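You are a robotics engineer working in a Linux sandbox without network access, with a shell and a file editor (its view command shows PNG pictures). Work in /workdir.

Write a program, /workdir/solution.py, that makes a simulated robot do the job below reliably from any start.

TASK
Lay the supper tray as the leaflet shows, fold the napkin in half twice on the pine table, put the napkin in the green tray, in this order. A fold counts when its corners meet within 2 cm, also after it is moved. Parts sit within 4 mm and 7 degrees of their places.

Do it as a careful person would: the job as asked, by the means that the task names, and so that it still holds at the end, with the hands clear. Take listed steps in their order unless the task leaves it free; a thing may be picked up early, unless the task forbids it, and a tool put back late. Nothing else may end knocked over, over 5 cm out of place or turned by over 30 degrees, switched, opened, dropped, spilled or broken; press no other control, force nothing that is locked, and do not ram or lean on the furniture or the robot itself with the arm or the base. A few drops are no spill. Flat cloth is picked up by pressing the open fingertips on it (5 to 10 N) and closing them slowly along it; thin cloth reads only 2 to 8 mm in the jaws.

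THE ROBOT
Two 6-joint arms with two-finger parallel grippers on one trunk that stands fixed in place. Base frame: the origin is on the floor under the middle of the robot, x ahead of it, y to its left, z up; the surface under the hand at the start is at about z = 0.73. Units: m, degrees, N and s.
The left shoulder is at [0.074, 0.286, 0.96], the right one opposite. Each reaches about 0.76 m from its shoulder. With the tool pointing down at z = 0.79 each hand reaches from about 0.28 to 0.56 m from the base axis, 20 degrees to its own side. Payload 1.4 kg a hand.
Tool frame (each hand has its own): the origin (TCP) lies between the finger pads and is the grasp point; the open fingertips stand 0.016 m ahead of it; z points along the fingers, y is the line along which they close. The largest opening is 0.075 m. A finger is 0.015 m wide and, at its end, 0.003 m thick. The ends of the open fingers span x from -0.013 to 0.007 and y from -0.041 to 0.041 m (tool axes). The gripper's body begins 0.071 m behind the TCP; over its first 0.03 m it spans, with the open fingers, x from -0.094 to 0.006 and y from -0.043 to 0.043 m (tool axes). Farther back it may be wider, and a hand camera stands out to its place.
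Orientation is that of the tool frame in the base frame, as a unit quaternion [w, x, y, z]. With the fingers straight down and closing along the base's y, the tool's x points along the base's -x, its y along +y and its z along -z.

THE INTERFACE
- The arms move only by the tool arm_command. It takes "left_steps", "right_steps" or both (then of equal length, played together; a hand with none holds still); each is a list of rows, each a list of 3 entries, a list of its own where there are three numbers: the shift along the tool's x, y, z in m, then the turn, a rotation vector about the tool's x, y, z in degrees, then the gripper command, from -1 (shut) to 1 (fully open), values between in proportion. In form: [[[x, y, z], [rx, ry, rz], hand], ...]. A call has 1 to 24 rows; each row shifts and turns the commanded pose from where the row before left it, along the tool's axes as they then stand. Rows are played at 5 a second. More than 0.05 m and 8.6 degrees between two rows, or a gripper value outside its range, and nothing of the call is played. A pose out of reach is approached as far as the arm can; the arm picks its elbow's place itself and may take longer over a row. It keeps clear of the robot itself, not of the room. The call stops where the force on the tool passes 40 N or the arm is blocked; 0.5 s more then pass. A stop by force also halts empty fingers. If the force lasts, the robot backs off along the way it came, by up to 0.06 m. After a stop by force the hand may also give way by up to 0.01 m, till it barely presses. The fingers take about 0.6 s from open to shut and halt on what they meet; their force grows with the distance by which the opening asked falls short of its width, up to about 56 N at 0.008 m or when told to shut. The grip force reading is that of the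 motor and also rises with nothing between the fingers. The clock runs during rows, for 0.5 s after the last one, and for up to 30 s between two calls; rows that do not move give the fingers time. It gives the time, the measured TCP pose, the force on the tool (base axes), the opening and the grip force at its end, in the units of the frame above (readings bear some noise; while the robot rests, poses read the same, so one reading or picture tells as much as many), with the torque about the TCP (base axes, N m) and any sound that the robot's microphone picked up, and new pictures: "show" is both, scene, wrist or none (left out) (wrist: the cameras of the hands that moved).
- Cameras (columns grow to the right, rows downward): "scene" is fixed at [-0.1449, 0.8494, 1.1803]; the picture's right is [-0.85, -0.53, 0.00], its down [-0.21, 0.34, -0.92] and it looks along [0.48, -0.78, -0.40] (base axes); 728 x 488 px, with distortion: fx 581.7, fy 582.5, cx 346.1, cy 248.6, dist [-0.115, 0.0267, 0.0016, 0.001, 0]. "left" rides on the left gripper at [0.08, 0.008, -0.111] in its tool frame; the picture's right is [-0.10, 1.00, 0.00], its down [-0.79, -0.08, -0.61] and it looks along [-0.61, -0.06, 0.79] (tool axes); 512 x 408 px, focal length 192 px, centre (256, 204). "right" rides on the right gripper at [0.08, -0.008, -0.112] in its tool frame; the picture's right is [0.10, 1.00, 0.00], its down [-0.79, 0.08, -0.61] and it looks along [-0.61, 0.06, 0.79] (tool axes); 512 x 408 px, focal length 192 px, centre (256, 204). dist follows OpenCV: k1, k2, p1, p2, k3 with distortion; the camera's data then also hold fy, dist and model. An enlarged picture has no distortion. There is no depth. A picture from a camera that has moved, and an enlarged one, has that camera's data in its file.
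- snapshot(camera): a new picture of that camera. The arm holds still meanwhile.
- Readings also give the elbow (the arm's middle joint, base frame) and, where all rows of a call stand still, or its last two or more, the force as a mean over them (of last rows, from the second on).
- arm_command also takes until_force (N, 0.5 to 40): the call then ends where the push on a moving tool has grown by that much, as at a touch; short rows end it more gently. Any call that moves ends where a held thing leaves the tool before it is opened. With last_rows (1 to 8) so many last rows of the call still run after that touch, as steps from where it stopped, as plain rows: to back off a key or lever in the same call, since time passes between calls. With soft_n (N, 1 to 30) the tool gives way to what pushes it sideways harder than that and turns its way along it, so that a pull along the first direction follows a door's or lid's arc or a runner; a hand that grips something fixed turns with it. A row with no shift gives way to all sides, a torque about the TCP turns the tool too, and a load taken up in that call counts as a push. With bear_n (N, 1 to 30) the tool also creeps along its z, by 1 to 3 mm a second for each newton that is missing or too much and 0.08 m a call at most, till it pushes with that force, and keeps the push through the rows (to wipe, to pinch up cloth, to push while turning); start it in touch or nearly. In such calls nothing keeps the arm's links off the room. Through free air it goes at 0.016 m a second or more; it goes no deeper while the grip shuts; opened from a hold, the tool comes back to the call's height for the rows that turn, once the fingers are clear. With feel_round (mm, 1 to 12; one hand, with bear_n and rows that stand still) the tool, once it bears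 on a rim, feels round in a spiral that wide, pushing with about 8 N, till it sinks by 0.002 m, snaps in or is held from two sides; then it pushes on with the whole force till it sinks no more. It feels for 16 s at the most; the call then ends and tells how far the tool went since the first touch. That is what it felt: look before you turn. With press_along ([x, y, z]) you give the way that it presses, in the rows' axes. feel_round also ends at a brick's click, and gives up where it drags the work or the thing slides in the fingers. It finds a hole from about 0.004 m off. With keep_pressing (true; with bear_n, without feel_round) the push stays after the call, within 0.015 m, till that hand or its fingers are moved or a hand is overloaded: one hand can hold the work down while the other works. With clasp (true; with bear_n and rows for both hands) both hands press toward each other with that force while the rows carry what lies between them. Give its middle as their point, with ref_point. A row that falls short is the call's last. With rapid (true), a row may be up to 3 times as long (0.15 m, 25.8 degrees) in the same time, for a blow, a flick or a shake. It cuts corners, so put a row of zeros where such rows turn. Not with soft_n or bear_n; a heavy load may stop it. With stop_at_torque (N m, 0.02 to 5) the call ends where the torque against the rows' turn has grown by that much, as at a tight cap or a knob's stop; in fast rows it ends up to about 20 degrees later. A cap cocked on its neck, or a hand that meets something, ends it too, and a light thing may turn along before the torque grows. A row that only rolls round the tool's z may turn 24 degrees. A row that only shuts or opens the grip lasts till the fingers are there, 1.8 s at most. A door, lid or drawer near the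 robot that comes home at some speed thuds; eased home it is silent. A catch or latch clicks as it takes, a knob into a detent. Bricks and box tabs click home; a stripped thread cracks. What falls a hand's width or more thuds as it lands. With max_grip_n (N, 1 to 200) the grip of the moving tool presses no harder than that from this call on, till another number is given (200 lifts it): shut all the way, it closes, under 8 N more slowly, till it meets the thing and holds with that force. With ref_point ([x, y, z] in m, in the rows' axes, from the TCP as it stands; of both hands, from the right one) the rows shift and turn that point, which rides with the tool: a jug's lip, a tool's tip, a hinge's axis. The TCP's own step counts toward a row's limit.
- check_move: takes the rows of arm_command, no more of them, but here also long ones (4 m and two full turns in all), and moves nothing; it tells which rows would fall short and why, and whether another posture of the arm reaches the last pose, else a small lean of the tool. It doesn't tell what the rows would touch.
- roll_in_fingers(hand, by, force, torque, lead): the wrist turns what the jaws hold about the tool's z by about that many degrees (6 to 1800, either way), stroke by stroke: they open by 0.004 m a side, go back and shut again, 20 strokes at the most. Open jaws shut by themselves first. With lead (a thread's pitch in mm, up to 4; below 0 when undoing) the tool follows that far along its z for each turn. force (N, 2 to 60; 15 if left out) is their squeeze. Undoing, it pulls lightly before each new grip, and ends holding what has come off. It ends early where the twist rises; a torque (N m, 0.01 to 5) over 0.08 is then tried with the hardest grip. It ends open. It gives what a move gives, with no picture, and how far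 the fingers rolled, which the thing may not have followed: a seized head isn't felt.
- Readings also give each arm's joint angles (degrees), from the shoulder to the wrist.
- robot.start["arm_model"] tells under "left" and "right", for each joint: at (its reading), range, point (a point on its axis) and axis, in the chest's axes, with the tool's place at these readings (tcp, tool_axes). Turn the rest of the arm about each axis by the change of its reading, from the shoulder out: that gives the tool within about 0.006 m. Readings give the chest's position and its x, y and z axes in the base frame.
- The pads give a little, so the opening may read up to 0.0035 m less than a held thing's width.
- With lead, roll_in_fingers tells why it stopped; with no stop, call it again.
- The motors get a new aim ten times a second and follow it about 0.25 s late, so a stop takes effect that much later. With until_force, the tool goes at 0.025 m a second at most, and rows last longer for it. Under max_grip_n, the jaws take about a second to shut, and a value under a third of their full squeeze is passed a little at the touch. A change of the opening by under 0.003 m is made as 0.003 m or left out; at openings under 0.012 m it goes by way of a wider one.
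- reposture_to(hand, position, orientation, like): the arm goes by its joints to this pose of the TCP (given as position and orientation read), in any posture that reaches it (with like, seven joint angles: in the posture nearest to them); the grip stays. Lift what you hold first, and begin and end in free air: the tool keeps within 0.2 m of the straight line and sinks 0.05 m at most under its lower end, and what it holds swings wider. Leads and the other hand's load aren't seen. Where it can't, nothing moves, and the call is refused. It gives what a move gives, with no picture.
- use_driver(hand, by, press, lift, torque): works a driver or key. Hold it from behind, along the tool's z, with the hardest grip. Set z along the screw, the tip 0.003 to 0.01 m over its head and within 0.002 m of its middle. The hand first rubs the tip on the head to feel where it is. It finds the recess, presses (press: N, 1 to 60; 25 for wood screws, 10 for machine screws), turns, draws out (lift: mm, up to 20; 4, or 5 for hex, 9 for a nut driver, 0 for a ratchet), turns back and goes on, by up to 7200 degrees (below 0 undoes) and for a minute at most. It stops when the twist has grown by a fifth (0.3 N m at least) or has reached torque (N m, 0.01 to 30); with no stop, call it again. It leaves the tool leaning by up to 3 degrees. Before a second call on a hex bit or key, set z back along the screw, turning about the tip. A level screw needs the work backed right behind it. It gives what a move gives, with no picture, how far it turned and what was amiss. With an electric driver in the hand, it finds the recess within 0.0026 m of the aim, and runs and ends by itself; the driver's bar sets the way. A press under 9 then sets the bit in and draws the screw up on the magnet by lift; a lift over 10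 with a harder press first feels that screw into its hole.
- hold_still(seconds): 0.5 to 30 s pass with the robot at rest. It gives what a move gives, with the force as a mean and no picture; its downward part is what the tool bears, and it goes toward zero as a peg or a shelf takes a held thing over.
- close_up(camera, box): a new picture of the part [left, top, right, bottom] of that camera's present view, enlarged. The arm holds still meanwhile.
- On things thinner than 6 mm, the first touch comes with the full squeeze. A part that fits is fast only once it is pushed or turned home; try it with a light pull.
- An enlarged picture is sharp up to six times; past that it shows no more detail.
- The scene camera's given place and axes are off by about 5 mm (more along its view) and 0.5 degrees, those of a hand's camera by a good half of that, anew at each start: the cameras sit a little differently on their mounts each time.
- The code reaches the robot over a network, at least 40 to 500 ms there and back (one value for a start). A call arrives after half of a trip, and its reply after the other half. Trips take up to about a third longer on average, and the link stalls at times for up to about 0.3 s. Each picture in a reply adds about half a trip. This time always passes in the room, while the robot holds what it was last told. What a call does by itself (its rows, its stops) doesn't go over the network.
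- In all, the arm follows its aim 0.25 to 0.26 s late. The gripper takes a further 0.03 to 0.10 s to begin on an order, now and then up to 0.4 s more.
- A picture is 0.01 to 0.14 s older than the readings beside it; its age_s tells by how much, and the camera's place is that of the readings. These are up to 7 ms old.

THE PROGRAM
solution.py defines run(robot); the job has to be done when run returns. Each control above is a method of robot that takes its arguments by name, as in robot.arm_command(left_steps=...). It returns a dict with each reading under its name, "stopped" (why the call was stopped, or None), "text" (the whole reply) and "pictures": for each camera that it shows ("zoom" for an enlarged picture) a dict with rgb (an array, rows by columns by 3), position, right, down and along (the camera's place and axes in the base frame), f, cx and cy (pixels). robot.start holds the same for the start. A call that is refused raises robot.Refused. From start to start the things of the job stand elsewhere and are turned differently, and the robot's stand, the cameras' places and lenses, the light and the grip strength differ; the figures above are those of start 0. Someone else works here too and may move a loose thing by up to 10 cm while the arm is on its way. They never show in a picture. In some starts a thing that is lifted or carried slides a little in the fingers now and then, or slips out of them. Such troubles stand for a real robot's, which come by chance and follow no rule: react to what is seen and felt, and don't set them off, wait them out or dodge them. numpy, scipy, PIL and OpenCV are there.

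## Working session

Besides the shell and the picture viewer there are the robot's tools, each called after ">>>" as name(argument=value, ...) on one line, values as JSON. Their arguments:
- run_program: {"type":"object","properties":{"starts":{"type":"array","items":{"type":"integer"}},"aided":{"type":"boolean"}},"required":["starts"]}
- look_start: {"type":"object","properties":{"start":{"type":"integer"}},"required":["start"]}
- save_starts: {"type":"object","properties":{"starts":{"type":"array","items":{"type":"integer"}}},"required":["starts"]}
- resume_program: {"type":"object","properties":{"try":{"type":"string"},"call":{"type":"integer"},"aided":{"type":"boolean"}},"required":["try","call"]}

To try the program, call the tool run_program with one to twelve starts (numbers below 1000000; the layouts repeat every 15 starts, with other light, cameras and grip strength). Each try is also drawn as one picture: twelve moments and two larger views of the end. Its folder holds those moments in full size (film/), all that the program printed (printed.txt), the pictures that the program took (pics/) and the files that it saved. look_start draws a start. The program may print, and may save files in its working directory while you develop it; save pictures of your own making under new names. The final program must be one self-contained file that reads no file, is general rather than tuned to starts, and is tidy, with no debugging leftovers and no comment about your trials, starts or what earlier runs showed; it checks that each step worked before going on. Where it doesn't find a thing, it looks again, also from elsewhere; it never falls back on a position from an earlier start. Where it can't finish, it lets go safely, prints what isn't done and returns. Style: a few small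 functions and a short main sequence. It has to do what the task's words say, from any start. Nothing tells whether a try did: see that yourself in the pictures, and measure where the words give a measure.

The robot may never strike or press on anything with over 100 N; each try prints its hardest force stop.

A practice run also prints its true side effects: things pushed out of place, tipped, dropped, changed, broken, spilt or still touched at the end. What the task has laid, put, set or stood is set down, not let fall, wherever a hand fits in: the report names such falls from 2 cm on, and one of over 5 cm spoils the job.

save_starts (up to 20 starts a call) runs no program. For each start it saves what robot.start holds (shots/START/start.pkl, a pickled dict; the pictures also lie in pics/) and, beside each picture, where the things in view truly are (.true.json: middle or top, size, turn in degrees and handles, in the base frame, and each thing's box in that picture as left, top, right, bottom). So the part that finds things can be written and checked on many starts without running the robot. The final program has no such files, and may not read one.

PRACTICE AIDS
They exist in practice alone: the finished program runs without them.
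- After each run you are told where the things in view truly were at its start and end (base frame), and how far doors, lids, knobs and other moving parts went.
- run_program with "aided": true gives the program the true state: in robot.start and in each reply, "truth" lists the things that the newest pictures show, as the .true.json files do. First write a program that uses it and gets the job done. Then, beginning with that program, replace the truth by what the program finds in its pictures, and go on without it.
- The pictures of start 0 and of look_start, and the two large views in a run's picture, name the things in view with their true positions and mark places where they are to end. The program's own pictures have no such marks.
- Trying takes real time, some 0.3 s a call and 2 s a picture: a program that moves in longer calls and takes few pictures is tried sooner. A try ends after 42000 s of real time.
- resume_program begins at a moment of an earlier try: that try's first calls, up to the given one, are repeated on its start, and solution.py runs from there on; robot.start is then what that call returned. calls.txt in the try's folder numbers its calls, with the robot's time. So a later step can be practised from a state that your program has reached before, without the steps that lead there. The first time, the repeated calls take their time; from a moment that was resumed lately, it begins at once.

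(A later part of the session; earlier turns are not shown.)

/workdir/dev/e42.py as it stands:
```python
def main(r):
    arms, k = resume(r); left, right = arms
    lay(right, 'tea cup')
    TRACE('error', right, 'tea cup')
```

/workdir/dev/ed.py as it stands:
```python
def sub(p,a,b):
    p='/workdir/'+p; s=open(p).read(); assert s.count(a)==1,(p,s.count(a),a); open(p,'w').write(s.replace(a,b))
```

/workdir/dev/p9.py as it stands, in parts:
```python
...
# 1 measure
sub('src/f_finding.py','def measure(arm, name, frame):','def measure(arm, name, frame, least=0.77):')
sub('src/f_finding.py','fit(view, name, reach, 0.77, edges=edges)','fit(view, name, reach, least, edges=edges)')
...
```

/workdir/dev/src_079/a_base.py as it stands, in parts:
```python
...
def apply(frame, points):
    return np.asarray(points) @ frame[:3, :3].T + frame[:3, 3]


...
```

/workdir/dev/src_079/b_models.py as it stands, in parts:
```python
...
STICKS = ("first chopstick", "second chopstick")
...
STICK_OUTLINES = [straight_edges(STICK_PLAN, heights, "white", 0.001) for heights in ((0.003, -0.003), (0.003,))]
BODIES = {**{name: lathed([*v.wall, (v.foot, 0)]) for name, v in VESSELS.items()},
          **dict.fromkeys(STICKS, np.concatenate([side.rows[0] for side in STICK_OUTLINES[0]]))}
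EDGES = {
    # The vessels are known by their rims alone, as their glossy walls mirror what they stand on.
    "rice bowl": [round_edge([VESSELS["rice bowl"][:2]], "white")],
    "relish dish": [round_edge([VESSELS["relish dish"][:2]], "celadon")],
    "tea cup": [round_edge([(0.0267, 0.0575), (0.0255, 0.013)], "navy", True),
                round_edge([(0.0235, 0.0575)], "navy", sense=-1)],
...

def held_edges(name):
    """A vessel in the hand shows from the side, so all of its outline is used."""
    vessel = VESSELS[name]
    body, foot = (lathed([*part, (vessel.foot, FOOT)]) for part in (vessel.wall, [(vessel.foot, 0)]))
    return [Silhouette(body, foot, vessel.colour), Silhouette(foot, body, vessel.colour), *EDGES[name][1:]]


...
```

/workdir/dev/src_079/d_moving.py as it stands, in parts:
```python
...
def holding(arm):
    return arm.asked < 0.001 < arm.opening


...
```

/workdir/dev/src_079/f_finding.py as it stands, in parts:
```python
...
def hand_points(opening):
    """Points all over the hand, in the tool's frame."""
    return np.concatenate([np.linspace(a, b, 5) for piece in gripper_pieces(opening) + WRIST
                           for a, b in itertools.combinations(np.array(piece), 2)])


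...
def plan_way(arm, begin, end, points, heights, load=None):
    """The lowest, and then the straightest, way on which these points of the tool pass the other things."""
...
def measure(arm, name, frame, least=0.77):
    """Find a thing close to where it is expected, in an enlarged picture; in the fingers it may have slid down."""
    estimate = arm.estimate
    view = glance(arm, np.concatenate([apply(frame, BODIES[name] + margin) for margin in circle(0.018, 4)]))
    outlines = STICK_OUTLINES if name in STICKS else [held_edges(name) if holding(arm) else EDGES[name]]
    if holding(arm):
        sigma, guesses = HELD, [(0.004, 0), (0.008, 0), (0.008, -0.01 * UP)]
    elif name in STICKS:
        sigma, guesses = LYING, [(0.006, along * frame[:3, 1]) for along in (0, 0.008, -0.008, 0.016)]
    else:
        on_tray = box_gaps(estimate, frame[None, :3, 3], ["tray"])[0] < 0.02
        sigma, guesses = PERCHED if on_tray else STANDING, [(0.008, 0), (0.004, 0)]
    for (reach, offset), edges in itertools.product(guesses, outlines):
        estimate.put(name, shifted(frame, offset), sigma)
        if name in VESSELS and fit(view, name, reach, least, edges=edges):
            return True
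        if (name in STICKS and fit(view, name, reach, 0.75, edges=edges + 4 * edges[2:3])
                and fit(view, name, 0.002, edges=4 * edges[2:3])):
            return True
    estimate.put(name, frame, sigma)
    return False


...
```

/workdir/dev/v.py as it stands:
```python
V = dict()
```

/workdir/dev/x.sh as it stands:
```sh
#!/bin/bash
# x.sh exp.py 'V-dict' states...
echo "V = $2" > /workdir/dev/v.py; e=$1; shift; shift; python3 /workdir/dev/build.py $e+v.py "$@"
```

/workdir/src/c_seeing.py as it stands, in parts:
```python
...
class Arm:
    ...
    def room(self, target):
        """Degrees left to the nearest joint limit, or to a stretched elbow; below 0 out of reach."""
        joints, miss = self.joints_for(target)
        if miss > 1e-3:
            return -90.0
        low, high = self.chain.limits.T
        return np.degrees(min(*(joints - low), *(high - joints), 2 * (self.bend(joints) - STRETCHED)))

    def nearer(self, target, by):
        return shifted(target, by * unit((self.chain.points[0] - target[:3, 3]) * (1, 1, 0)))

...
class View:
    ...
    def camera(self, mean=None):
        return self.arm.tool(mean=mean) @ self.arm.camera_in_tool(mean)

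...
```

>>> resume_program(try="079_start290", call=87, aided=true)

```text
start 290: the program ran to its end; ended at 161 s after 11 calls; force stops 0; side effects: none; picture: runs/086_start290/film.png
truly, at the start (base frame, m): rice bowl middle [0.551, -0.182, 0.757], turned -3.0 degrees; relish dish middle [0.693, -0.255, 0.743], turned -23.0 degrees; tea cup middle [0.689, -0.398, 0.759], turned 164.0 degrees; long chopstick middle [0.317, 0.026, 0.747], turned 75.0 degrees; long chopstick middle [0.354, 0.016, 0.747], turned 75.0 degrees; napkin middle [0.565, 0.021, 0.73], its own corners [[0.734, -0.143, 0.731], [0.727, 0.179, 0.731], [0.404, 0.177, 0.731], [0.412, -0.144, 0.731]], 100% lying open; pine table top [0.648, -0.01, 0.73], turned 90.0 degrees; basket top [0.406, 0.296, 0.735], turned -75.0 degrees; chopstick stand middle [0.335, 0.021, 0.736], turned -105.0 degrees; supper tray middle [0.383, -0.285, 0.742], turned -90.0 degrees; green tray middle [0.406, 0.296, 0.745], turned -75.0 degrees
truly, at the end (base frame, m): rice bowl middle [0.404, -0.207, 0.762], turned 0.0 degrees; relish dish middle [0.414, -0.305, 0.748], turned 37.0 degrees; tea cup middle [0.767, -0.415, 0.759], turned 163.0 degrees; long chopstick middle [0.317, 0.026, 0.747], turned 75.0 degrees; long chopstick middle [0.354, 0.016, 0.747], turned 75.0 degrees; napkin middle [0.565, 0.021, 0.73], its own corners [[0.735, -0.143, 0.731], [0.727, 0.179, 0.731], [0.404, 0.177, 0.731], [0.412, -0.145, 0.731]], 100% lying open; pine table top [0.648, -0.01, 0.73], turned 90.0 degrees; basket top [0.406, 0.296, 0.735], turned -75.0 degrees; green tray middle [0.406, 0.296, 0.745], turned -75.0 degrees; supper tray middle [0.383, -0.285, 0.742], turned -90.0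 degrees; chopstick stand middle [0.335, 0.021, 0.736], turned -105.0 degrees
```

```bash
cd /workdir/dev; ./x.sh e42.py "dict()" 079_290:87; grep -c "iron_corner" ../solution.py
```

```text
2006 lines
0
```

>>> resume_program(try="079_start290", call=87, aided=true)

```text
start 290: the program ran to its end; ended at 165 s after 21 calls; force stops 0; side effects: none; picture: runs/087_start290/film.png
truly, at the start (base frame, m): rice bowl middle [0.551, -0.182, 0.757], turned -3.0 degrees; relish dish middle [0.693, -0.255, 0.743], turned -23.0 degrees; tea cup middle [0.689, -0.398, 0.759], turned 164.0 degrees; long chopstick middle [0.317, 0.026, 0.747], turned 75.0 degrees; long chopstick middle [0.354, 0.016, 0.747], turned 75.0 degrees; napkin middle [0.565, 0.021, 0.73], its own corners [[0.734, -0.143, 0.731], [0.727, 0.179, 0.731], [0.404, 0.177, 0.731], [0.412, -0.144, 0.731]], 100% lying open; pine table top [0.648, -0.01, 0.73], turned 90.0 degrees; basket top [0.406, 0.296, 0.735], turned -75.0 degrees; chopstick stand middle [0.335, 0.021, 0.736], turned -105.0 degrees; supper tray middle [0.383, -0.285, 0.742], turned -90.0 degrees; green tray middle [0.406, 0.296, 0.745], turned -75.0 degrees
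truly, at the end (base frame, m): rice bowl middle [0.404, -0.207, 0.762], turned 0.0 degrees; tea cup middle [0.767, -0.415, 0.759], turned 163.0 degrees; long chopstick middle [0.317, 0.026, 0.747], turned 75.0 degrees; long chopstick middle [0.354, 0.016, 0.747], turned 75.0 degrees; napkin middle [0.565, 0.021, 0.73], its own corners [[0.734, -0.143, 0.731], [0.727, 0.179, 0.731], [0.404, 0.177, 0.731], [0.412, -0.144, 0.731]], 100% lying open; pine table top [0.648, -0.01, 0.73], turned 90.0 degrees; basket top [0.406, 0.296, 0.735], turned -75.0 degrees; green tray middle [0.406, 0.296, 0.745], turned -75.0 degrees; supper tray leaflet middle [0.897, -0.178, 0.863], turned -81.0 degrees; chopstick stand middle [0.335, 0.021, 0.736], turned -105.0 degrees; supper tray middle [0.383, -0.285, 0.742], turned -90.0 degrees
```

```bash
cd /workdir; cut -c1-190 runs/087_start290/out.txt | grep -v "fit r tray\|fit r green" | head -80
```

```text
   way 0 0.5 0.0 0.012
#2 t=142.1   r3 [ 0.601 -0.305  0.91 ] F[2.7, 0.2, 1.3] o=75.0 g=0
#3 snapshot {'camera': 'right'}
   spot tea cup 0.33 0.18 [ 0.77  -0.414]
   way 0 0.5 0.0 0.012
#5 t=145.4   r5 [ 0.518 -0.278  0.933] F[3.7, -0.1, 0.6] o=75.0 g=0
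#6 snapshot {'camera': 'right'}
   spot tea cup 0.29 0.65 [0.644 0.062]
   way 0 0.5 0.0 0.012
#8 t=148.7   r5 [ 0.603 -0.276  0.928] F[-4.8, 0.6, -1.6] o=75.0 g=0
#9 snapshot {'camera': 'right'}
   spot tea cup 0.56 0.15 [ 0.77  -0.412]
#10 close_up {'camera': 'right', 'box': [140, 121, 204, 185]}
   fit r tea cup 73 73 72 0.1 arm [-0.   0.   0.1] [-0. -0.  0.] at [ 0.7703 -0.4131  0.73  ] [ 0.1  0.1 -0. ]
   off tea cup [354.1 -37.4  -5. ] 0.1
#11 t=151.6   r2 [ 0.603 -0.276  0.928] F[-1.5, 0.3, -1.0] o=75.0 g=0
   plan tea cup 2.94 tilt 60 spins -15 -45
   way 0 0.5 0.0 0.012
#15 t=156.9   r10 [ 0.76  -0.411  0.836] F[-5.7, 0.9, 0.5] o=75.0 g=0
#16 snapshot {'camera': 'right'}
#17 close_up {'camera': 'right', 'box': [196, 0, 324, 142]}
   fit r tea cup 70 66 64 0.17 arm [-0.8  0.3 -2.3] [-0.  0.  0.] at [ 0.7731 -0.4156  0.7302] [0.  0.2 0. ]
#18 t=160.2   r4 [ 0.762 -0.413  0.812] F[-6.2, 0.7, 1.1] o=75.0 g=0
   steer [ 0.3  3.6 -2.1]
#19 close_up {'camera': 'right', 'box': [195, 55, 317, 173]}
   fit r tea cup 74 68 46 0.2 arm [-0.4  0.1 -0.5] [ 0. -0. -0.] at [ 0.7937 -0.4213  0.7305] [-0.1  0.4  0. ]
#20 t=162.5   r4 [ 0.773 -0.418  0.802] F[-3.6, 0.8, 0.1] o=75.0 g=0
   steer [-10.1   3.8   6. ]
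Trying the tea cup again: a move was stopped: right hand out of reach, approached as far as the arm can
#21 t=164.7   r6 [ 0.77  -0.417  0.854] F[-3.0, 0.5, 1.4] o=75.0 g=0
Traceback (most recent call last):
  File "solution.py", line 1997, in run
    try: (globals().get('main') or _run)(rec)
         ~~~~~~~~~~~~~~~~~~~~~~~~~~~~~~~^^^^^
  File "solution.py", line 2004, in main
    lay(right, 'tea cup')
    ~~~^^^^^^^^^^^^^^^^^^
  File "solution.py", line 1147, in lay
    search(arm, [name])
    ~~~~~~^^^^^^^^^^^^^
  File "solution.py", line 1020, in search
    travel(arm, overlook(arm, np.array([max(x, 0.28), max(y, tray[1, 3] - 0.03), TABLE])), WIDE)
    ~~~~~~^^^^^^^^^^^^^^^^^^^^^^^^^^^^^^^^^^^^^^^^^^^^^^^^^^^^^^^^^^^^^^^^^^^^^^^^^^^^^^^^^^^^^^
  File "solution.py", line 898, in travel
    path = plan_way(arm, begin, end, hand_points(max(opening, arm.opening)), (0, -0.02, -0.035))
  File "solution.py", line 892, in plan_way
    raise Failed("there is no free way for the hand")
<run_path>.Failed: there is no free way for the hand
wall 18.082992553710938 cpu 1.984092735
```

```bash
cd /workdir/dev; python3 show2.py 3 1 087_290:16,17,19 2>&1 | tail -3; sed -n 166,300p ../src/c_seeing.py
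```

```text
def sample(image, pixels):
    pixels = np.float32(np.clip(pixels, -9999, 9999))
    return cv2.remap(np.float32(image), pixels[..., 0], pixels[..., 1], cv2.INTER_LINEAR)


def find_edge(view, edge, camera, reach, clear):
    """Search across an edge for its step in colour: its points in view, their pixels, normals, success.

    The camera's pose is given in the frame of the thing.
    """
    points, directions, shown = edge.seen_from(camera)
    pixels, rows = view.pixels(points, camera), np.arange(len(points))
    along = unit(view.pixels(points + 1e-4 * directions, camera) - pixels)
    normals = along[:, ::-1] * [-1, 1]
    scale = view.f / np.linalg.norm(points - camera[:3, 3], axis=1)
    offsets = np.outer(np.maximum(reach * scale, 2.5), np.linspace(-1.25, 1.25, 51))
    lines = pixels[:, None] + offsets[..., None] * normals[:, None]
    profile = np.mean([sample(view.rgb, lines + aside * along[:, None]) for aside in (-1.5, 0, 1.5)], axis=0)
    spacing = np.median(offsets[:, 1] - offsets[:, 0])
    blur = max(1.0, 0.8 / spacing)
    drop = -ndimage.gaussian_filter1d(CONTRAST[edge.colour](*np.moveaxis(profile, -1, 0)), blur, order=1)
    drop *= 2.5 * blur / (profile.mean(axis=(1, 2))[:, None] + 20)
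    merit = drop * np.exp(-np.linspace(-1, 1, 51) ** 2)
    peaks = (merit == ndimage.maximum_filter1d(merit, 5)) & (drop > 0.04)
    best = 5 + np.argmax((merit * peaks)[:, 5:-5], axis=1)
    found = peaks[rows, best]
    free = sample(clear, lines) > 0.99
    seen = free[:, 20:31].all(axis=1) & shown
    found &= free[rows, best - 4] & free[rows, best + 4]
    return [a[seen] for a in (points, lines[rows, best], normals / np.hypot(1, 0.0008 * scale)[:, None], found)]


def unhidden(view, name):
    """1 where neither the gripper nor a vessel hides this thing."""
    estimate, clear = view.arm.estimate, view.open_pixels()

    def distance(thing):
        return np.linalg.norm(estimate.get(thing)[:2] - view.camera()[:2, 3])

    for other in VESSELS.keys() & estimate.slots.keys() - {name}:
        outline = view.pixels(apply(estimate.where(other), BODIES[other]))
        if np.abs(outline).max() < 1e4 and (name not in VESSELS or distance(other) < distance(name) + 0.03):
            cv2.fillConvexPoly(clear, cv2.convexHull(np.int32(outline)), 0)
    return clear


def fit(view, name, reach=0.005, least=0.55, mean=None, edges=None):
    """Lay a thing's edges on the picture; if enough of them match, update its pose and the arm's errors."""
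    estimate, clear = view.arm.estimate, unhidden(view, name)
    mean = estimate.mean if mean is None else mean

    def residuals(values):
        expected = view.pixels(apply(estimate.where(name, values), points[found]), view.camera(values))
        return np.sum((expected - pixels[found]) * normals[found], axis=1)

    for width in [*np.geomspace(reach, 0.0015, 2 + int(reach / 0.004)), 0.0015]:
        camera = np.linalg.inv(estimate.where(name, mean)) @ view.camera(mean)
        parts = [find_edge(view, edge, camera, width, clear) for edge in edges or EDGES[name]]
        points, pixels, normals, found = map(np.concatenate, zip(*parts))
        if found.sum() < 12:
            return False
        mean, cov = estimate.solve(residuals, [view.arm.hand, view.arm.slack, name], mean, max(0.8, width / 0.003))
    matched = np.sum(np.abs(residuals(mean)) < 1.0)
    TRACE("fit", view, name, mean, points, pixels, found, matched, residuals(mean))  # DEV
    if matched < max(12, least * len(found)):
        return False
    estimate.mean, estimate.cov = mean, cov
    return True


def fit_fingers(view):
    """Correct the camera's place on the hand by where the ends of the open fingers show."""
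    arm = view.arm
    ends = [(FINGER_END + [0, arm.opening / 2, 0]) * [1, side, 1] for side in (1, -1)]
    slopes = np.gradient(cv2.GaussianBlur(np.log(view.rgb + 10), (0, 0), view.f / 400), axis=(1, 0))
    shifts = np.array(list(itertools.product(np.linspace(-0.07, 0.07, 85) * view.f, repeat=2)))
    seen = []
    for end in ends:
        corners = view.pixels(end, arm.camera_in_tool())
        outline = np.concatenate([np.linspace(a, b, count, endpoint=False)
                                  for a, b, count in zip(corners, corners[1:], (24, 4, 12, 12))])
        along, lines = unit(np.diff(outline, axis=0)), outline[:-1] + shifts[:, None]
        step = sample(slopes[0], lines) * along[:, 1:] - sample(slopes[1], lines) * along[:, :1]
        seen.append(corners[2] + shifts[np.sqrt(np.linalg.norm(step, axis=2)).sum(axis=1).argmax()])

    def residuals(mean):
        expected = view.pixels([end[2] for end in ends], arm.camera_in_tool(mean))
        return np.ravel(expected - seen) / (0.003 * view.f)

    arm.estimate.update(residuals, [arm.hand], 6)
    TRACE("fingers", np.round(residuals(arm.estimate.mean), 1))  # DEV


# The table seen from above, as a grid of cells.
CELL = 0.002
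GRID = np.stack(np.meshgrid(np.arange(0.1, 0.9, CELL), np.arange(-0.7, 0.6, CELL), indexing="ij"), axis=-1)


def from_above(view, z=TABLE):
    """The colour masks laid on the level plane at z; under "seen", where the view reaches."""
    pixels = view.pixels(np.dstack([GRID, np.full(GRID.shape[:2], z)]))
    seen = sample(view.open_pixels(), pixels) > 0.99
    masks = {name: seen & (sample(mask, pixels) > 0.5) for name, mask in view.colours().items()}
    masks["cloth"] &= sample(cv2.erode(unhidden(view, "napkin"), None), pixels) > 0.99
    return {"seen": seen, "rgb": sample(view.rgb, pixels), **masks}


def stencil(outlines, yaw, margin):
    """Grid masks of some convex outlines turned by yaw, and of a band round them."""
    size = int((np.linalg.norm(np.concatenate(outlines), axis=1).max() + margin) / CELL) + 2
    inside = np.zeros((2 * size + 1, 2 * size + 1), np.uint8)
    for outline in outlines:
        cells = outline[:, :2] @ flat_pose(0, 0, 0, yaw)[:2, :2].T / CELL + size
        cv2.fillConvexPoly(inside, np.int32(cells[:, ::-1].round()), 1)
    distance = cv2.distanceTransform(1 - inside, cv2.DIST_L2, 3) * CELL
    return np.float32(inside), np.float32((distance > 0.4 * margin) & (distance < margin))


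def best_match(mask, around, seen, outlines, yaws=(0,), margin=0.02):
    """Where the outlines are filled by one mask and surrounded by the other: (score, x, y, yaw)."""
    def share(image, kernel):
        total, visible = (cv2.filter2D(np.float32(a), -1, kernel, borderType=cv2.BORDER_CONSTANT)
                          for a in (image & seen, seen))
        return total / np.maximum(visible, 0.6 * kernel.sum())

    matches = []
    for yaw in yaws:
        inside, band = stencil(outlines, yaw, margin)
        score = share(mask, inside) * share(around, band)
        score = cv2.GaussianBlur(score, (0, 0), 2)
        cell = np.unravel_index(score.argmax(), score.shape)
        matches.append((score[cell], *GRID[cell], yaw))
    return max(matches)
```

View /workdir/dev/m1.jpg

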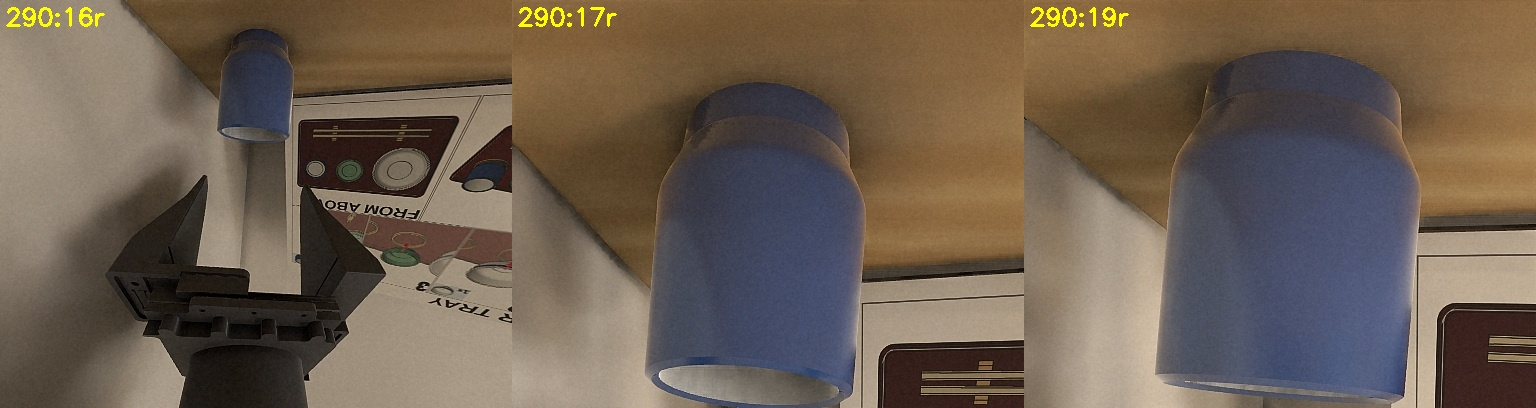

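```bash
cd /workdir/dev; python3 - <<'E'
from ed import sub
sub('src/f_finding.py','''    outlines = STICK_OUTLINES if name in STICKS else [held_edges(name) if holding(arm) else EDGES[name]]
''','''    sideways = holding(arm) or view.camera()[2, 3] < apply(frame, BODIES[name])[:, 2].max() + 0.025
    outlines = STICK_OUTLINES if name in STICKS else [side_edges(name) if sideways else EDGES[name]]
''')
sub('src/b_models.py','''def held_edges(name):
    """A vessel in the hand shows from the side, so all of its outline is used."""''','''def side_edges(name):
    """Of a vessel that shows from the side, as it does in the hand, all of the outline is used."""''')
sub('src/f_finding.py','''    path = plan_way(arm, begin, end, hand_points(max(opening, arm.opening)), (0, -0.02, -0.035))
''','''    if arm.room(begin) < 3:
        begin = arm.nearer(begin, 0.025)
    path = plan_way(arm, begin, end, hand_points(max(opening, arm.opening)), (0, -0.02, -0.035))
''')
E
grep -n held_edges ../src/*.py; ./x.sh e42.py "dict()" 079_290:87
```

```text
2009 lines
```

>>> resume_program(try="079_start290", call=87, aided=true)

```text
start 290: the program ran to its end; ended at 248 s after 86 calls; force stops 0; side effects: none; picture: runs/088_start290/film.png
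truly, at the start (base frame, m): rice bowl middle [0.551, -0.182, 0.757], turned -3.0 degrees; relish dish middle [0.693, -0.255, 0.743], turned -23.0 degrees; tea cup middle [0.689, -0.398, 0.759], turned 164.0 degrees; long chopstick middle [0.317, 0.026, 0.747], turned 75.0 degrees; long chopstick middle [0.354, 0.016, 0.747], turned 75.0 degrees; napkin middle [0.565, 0.021, 0.73], its own corners [[0.734, -0.143, 0.731], [0.727, 0.179, 0.731], [0.404, 0.177, 0.731], [0.412, -0.144, 0.731]], 100% lying open; pine table top [0.648, -0.01, 0.73], turned 90.0 degrees; basket top [0.406, 0.296, 0.735], turned -75.0 degrees; chopstick stand middle [0.335, 0.021, 0.736], turned -105.0 degrees; supper tray middle [0.383, -0.285, 0.742], turned -90.0 degrees; green tray middle [0.406, 0.296, 0.745], turned -75.0 degrees
truly, at the end (base frame, m): rice bowl middle [0.405, -0.207, 0.762], turned 0.0 degrees; relish dish middle [0.414, -0.305, 0.748], turned 37.0 degrees; tea cup middle [0.407, -0.382, 0.763], turned 120.0 degrees; long chopstick middle [0.317, 0.026, 0.747], turned 75.0 degrees; long chopstick middle [0.354, 0.016, 0.747], turned 75.0 degrees; napkin middle [0.565, 0.021, 0.73], its own corners [[0.734, -0.143, 0.731], [0.727, 0.179, 0.731], [0.404, 0.177, 0.731], [0.412, -0.144, 0.731]], 100% lying open; pine table top [0.648, -0.01, 0.73], turned 90.0 degrees; basket top [0.406, 0.296, 0.735], turned -75.0 degrees; supper tray middle [0.383, -0.285, 0.742], turned -90.0 degrees; green tray middle [0.406, 0.296, 0.745], turned -75.0 degrees; chopstick stand middle [0.335, 0.021, 0.736], turned -105.0 degrees
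```

```bash
cd /workdir; cut -c1-190 runs/088_start290/out.txt | grep -v "fit r tray\|fit r green" | sed -n 14,90p
```

```text
   fit r tea cup 73 73 73 0.12 arm [-0.1  0.   0.3] [-0. -0.  0.] at [ 0.7705 -0.4134  0.73  ] [ 0.1  0.  -0. ]
   off tea cup [354.3 -37.7  -5.1] 0.1
#11 t=151.6   r2 [ 0.603 -0.276  0.929] F[-1.6, -0.2, 0.2] o=75.0 g=0
   plan tea cup 2.95 tilt 60 spins -15 -45
   way 0 0.5 0.0 0.012
#15 t=156.9   r10 [ 0.76  -0.412  0.835] F[-1.7, 0.7, 0.4] o=75.0 g=0
#16 snapshot {'camera': 'right'}
#17 close_up {'camera': 'right', 'box': [197, 0, 324, 143]}
   fit r tea cup 61 58 57 0.17 arm [-0.8  0.3 -2.3] [-0.  0.  0.] at [ 0.7731 -0.4156  0.7302] [-0.   0.2  0. ]
#18 t=160.1   r4 [ 0.764 -0.414  0.816] F[1.0, 0.5, 0.1] o=75.0 g=0
   steer [1.9 2.2 1.8]
#19 close_up {'camera': 'right', 'box': [195, 45, 320, 168]}
   fit r tea cup 126 113 96 0.28 arm [-0.2  0.1 -0.7] [-0.  -0.1  0. ] at [ 0.7691 -0.4145  0.7305] [ 0.1  0.5 -0. ]
#20 t=162.5   r3 [ 0.756 -0.416  0.794] F[0.5, -0.6, 1.0] o=75.0 g=0
   steer [-1.3 -0.3 -2.6]
#21 t=163.8   r2 [ 0.758 -0.415  0.784] F[-2.8, 0.8, 1.1] o=75.0 g=0
   steer [ 0.4 -0.1 -0.6]
#22 snapshot {'camera': 'right'}
   ERR tea cup est-true [-0.9 -2.9  0.3] true-place [354.  -36.   -4.7] tilt 0.5 0 yaw -0.0 163.0
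#23 t=167.2 {'max_grip_n': 30}  r4 [ 0.759 -0.416  0.783] F[2.0, -0.2, 0.3] o=52.0 g=27
   way 0.045 0.5 0.0 0.012
#26 t=170.4   r6 [ 0.752 -0.412  0.804] F[-6.1, 0.5, -0.9] o=52.0 g=27
#27 t=175.0   r18 [ 0.411 -0.371  0.828] F[1.6, -0.8, -1.6] o=52.0 g=27
#28 snapshot {'camera': 'right'}
#29 close_up {'camera': 'right', 'box': [198, 113, 315, 218]}
   fit r tea cup 97 68 65 0.25 arm [0. 0. 0.] [0. 0. 0.] at [ 0.4182 -0.3763  0.7767] [ 0.  -0.1  0.7]
   fit r tea cup 97 68 65 0.25 arm [0. 0. 0.] [0. 0. 0.] at [ 0.4183 -0.3763  0.7767] [ 0.1 -0.   0.7]
   fit r tea cup 94 24 24 0.1 arm [-0.2  0.2 -0. ] [-0. -0. -0.] at [ 0.4192 -0.3772  0.7701] [0.3 0.6 0.7]
   ERR tea cup est-true [ 0.3 -0.6 -2.4] true-place [ 2.  -0.  44.3] tilt 0.5 1 yaw 0.8 134.0
#30 t=178.3   r4 [ 0.41  -0.372  0.808] F[1.6, 0.7, 0.9] o=52.0 g=26
   steer [ 1.9 -0.7  1.9]
#31 t=179.7   r2 [ 0.406 -0.372  0.802] F[-0.4, -0.9, -0.2] o=52.0 g=27
   steer [-1.6 -0.8  0.6]
#32 snapshot {'camera': 'right'}
#33 close_up {'camera': 'right', 'box': [198, 113, 315, 218]}
   fit r tea cup 97 70 66 0.22 arm [-0.1  0.1  0. ] [ 0.  0. -0.] at [ 0.4128 -0.376   0.7528] [-0.5 -1.4 -0.5]
   fit r tea cup 97 71 66 0.27 arm [-0.1  0.1  0. ] [ 0.  0. -0.] at [ 0.4129 -0.376   0.7528] [-0.6 -1.4 -0.5]
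   fit r tea cup 103 36 27 0.42 arm [-0.5  0.5 -0. ] [ 0. -0. -0.] at [ 0.4143 -0.3777  0.748 ] [-0.1  0.6 -0.5]
   ERR tea cup est-true [-1.6  1.4 -0.6] true-place [-2.  -1.  18.3] tilt 0.2 1 yaw -0.4 133.0
#34 t=182.5   r2 [ 0.407 -0.371  0.795] F[-0.5, 0.4, 0.1] o=52.0 g=27
   steer [-2.9  1.2 -0.4]
#35 t=183.7   r1 [ 0.411 -0.372  0.791] F[-0.2, 0.1, -0.7] o=52.0 g=27
   steer [ 1.   0.6 -0.4]
#36 t=184.9   r1 [ 0.413 -0.372  0.79 ] F[-0.5, 0.4, 0.6] o=52.0 g=27
   steer [2.9 0.5 2.5]
#37 t=186.1   r1 [ 0.414 -0.373  0.79 ] F[0.0, 1.3, 2.0] o=52.0 g=26
   steer [ 4.  -0.7  5. ]
#38 snapshot {'camera': 'right'}
   ERR tea cup est-true [-10.6   2.4  11.4] true-place [ 7.  -2.   6.3] tilt 0.2 2 yaw -0.4 133.0
#39 t=188.4   r2 [ 0.413 -0.374  0.787] F[-0.5, -0.5, 0.0] o=66.1 g=0
#40 t=191.0   r8 [ 0.412 -0.374  0.832] F[0.8, 0.4, -1.3] o=66.1 g=0
   steer [-1.6 -0.5 -4.7]
#41 snapshot {'camera': 'right'}
#42 close_up {'camera': 'right', 'box': [199, 14, 328, 151]}
   fit r tea cup 101 83 60 0.32 arm [-0.1 -0.  -0.1] [-0.  0. -0.] at [ 0.4215 -0.3756  0.7378] [  0.3 -10.   -0.1]
   fit r tea cup 102 83 63 0.23 arm [-0.1 -0.  -0. ] [-0.  0. -0.] at [ 0.4218 -0.3757  0.7374] [ 0.7 -9.7 -0.1]
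   way 0 0.5 0.0 0.012
#44 t=195.9   r10 [ 0.394 -0.304  0.933] F[-1.6, 0.5, 0.2] o=75.0 g=0
#45 snapshot {'camera': 'right'}
   spot tea cup 0.77 0.13 [ 0.416 -0.378]
#46 close_up {'camera': 'right', 'box': [165, 74, 237, 152]}
   fit r tea cup 78 78 78 0.18 arm [ 0.  -0.2 -0.3] [0.1 0.  0. ] at [ 0.4219 -0.3791  0.7383] [ -3.  -10.9   0. ]
   off tea cup [ 6.2 -3.2  3.3] 11.3
#47 t=198.8   r2 [ 0.394 -0.304  0.934] F[-1.0, 0.3, -0.7] o=75.0 g=0
   plan tea cup 1.66 tilt 10 spins -90 -90
   way 0 0.5 0.0 0.012
#51 t=204.6   r14 [ 0.425 -0.383  0.837] F[-0.6, 0.3, 0.6] o=75.0 g=0
#52 snapshot {'camera': 'right'}
#53 close_up {'camera': 'right', 'box': [202, 96, 304, 201]}
   fit r tea cup 76 76 75 0.1 arm [ 0. -0. -0.] [ 0.  0. -0.] at [ 0.4231 -0.3783  0.7386] [ -2.4 -12.    0.3]
#54 t=207.8   r4 [ 0.425 -0.385  0.815] F[-0.7, 1.4, 0.6] o=75.0 g=0
   steer [ 0.8 -1.2  0. ]
#55 close_up {'camera': 'right', 'box': [197, 102, 312, 216]}
   fit r tea cup 76 76 73 0.11 arm [ 0.1 -0.  -0.1] [ 0.  0. -0.] at [ 0.4233 -0.3787  0.7389] [ -4.1 -11.9   0.5]
#56 t=210.1   r3 [ 0.415 -0.382  0.8  ] F[-3.3, 1.0, 4.2] o=75.0 g=0
   steer [-9.2  1.8  3.1]
#57 t=211.6   r3 [ 0.429 -0.386  0.78 ] F[-2.2, 1.2, 1.2] o=75.0 g=0
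```

```bash
cd /workdir; python3 dev/build.py; rm -rf dev/src_089; cp -r src dev/src_089
```

```text
2004 lines
```

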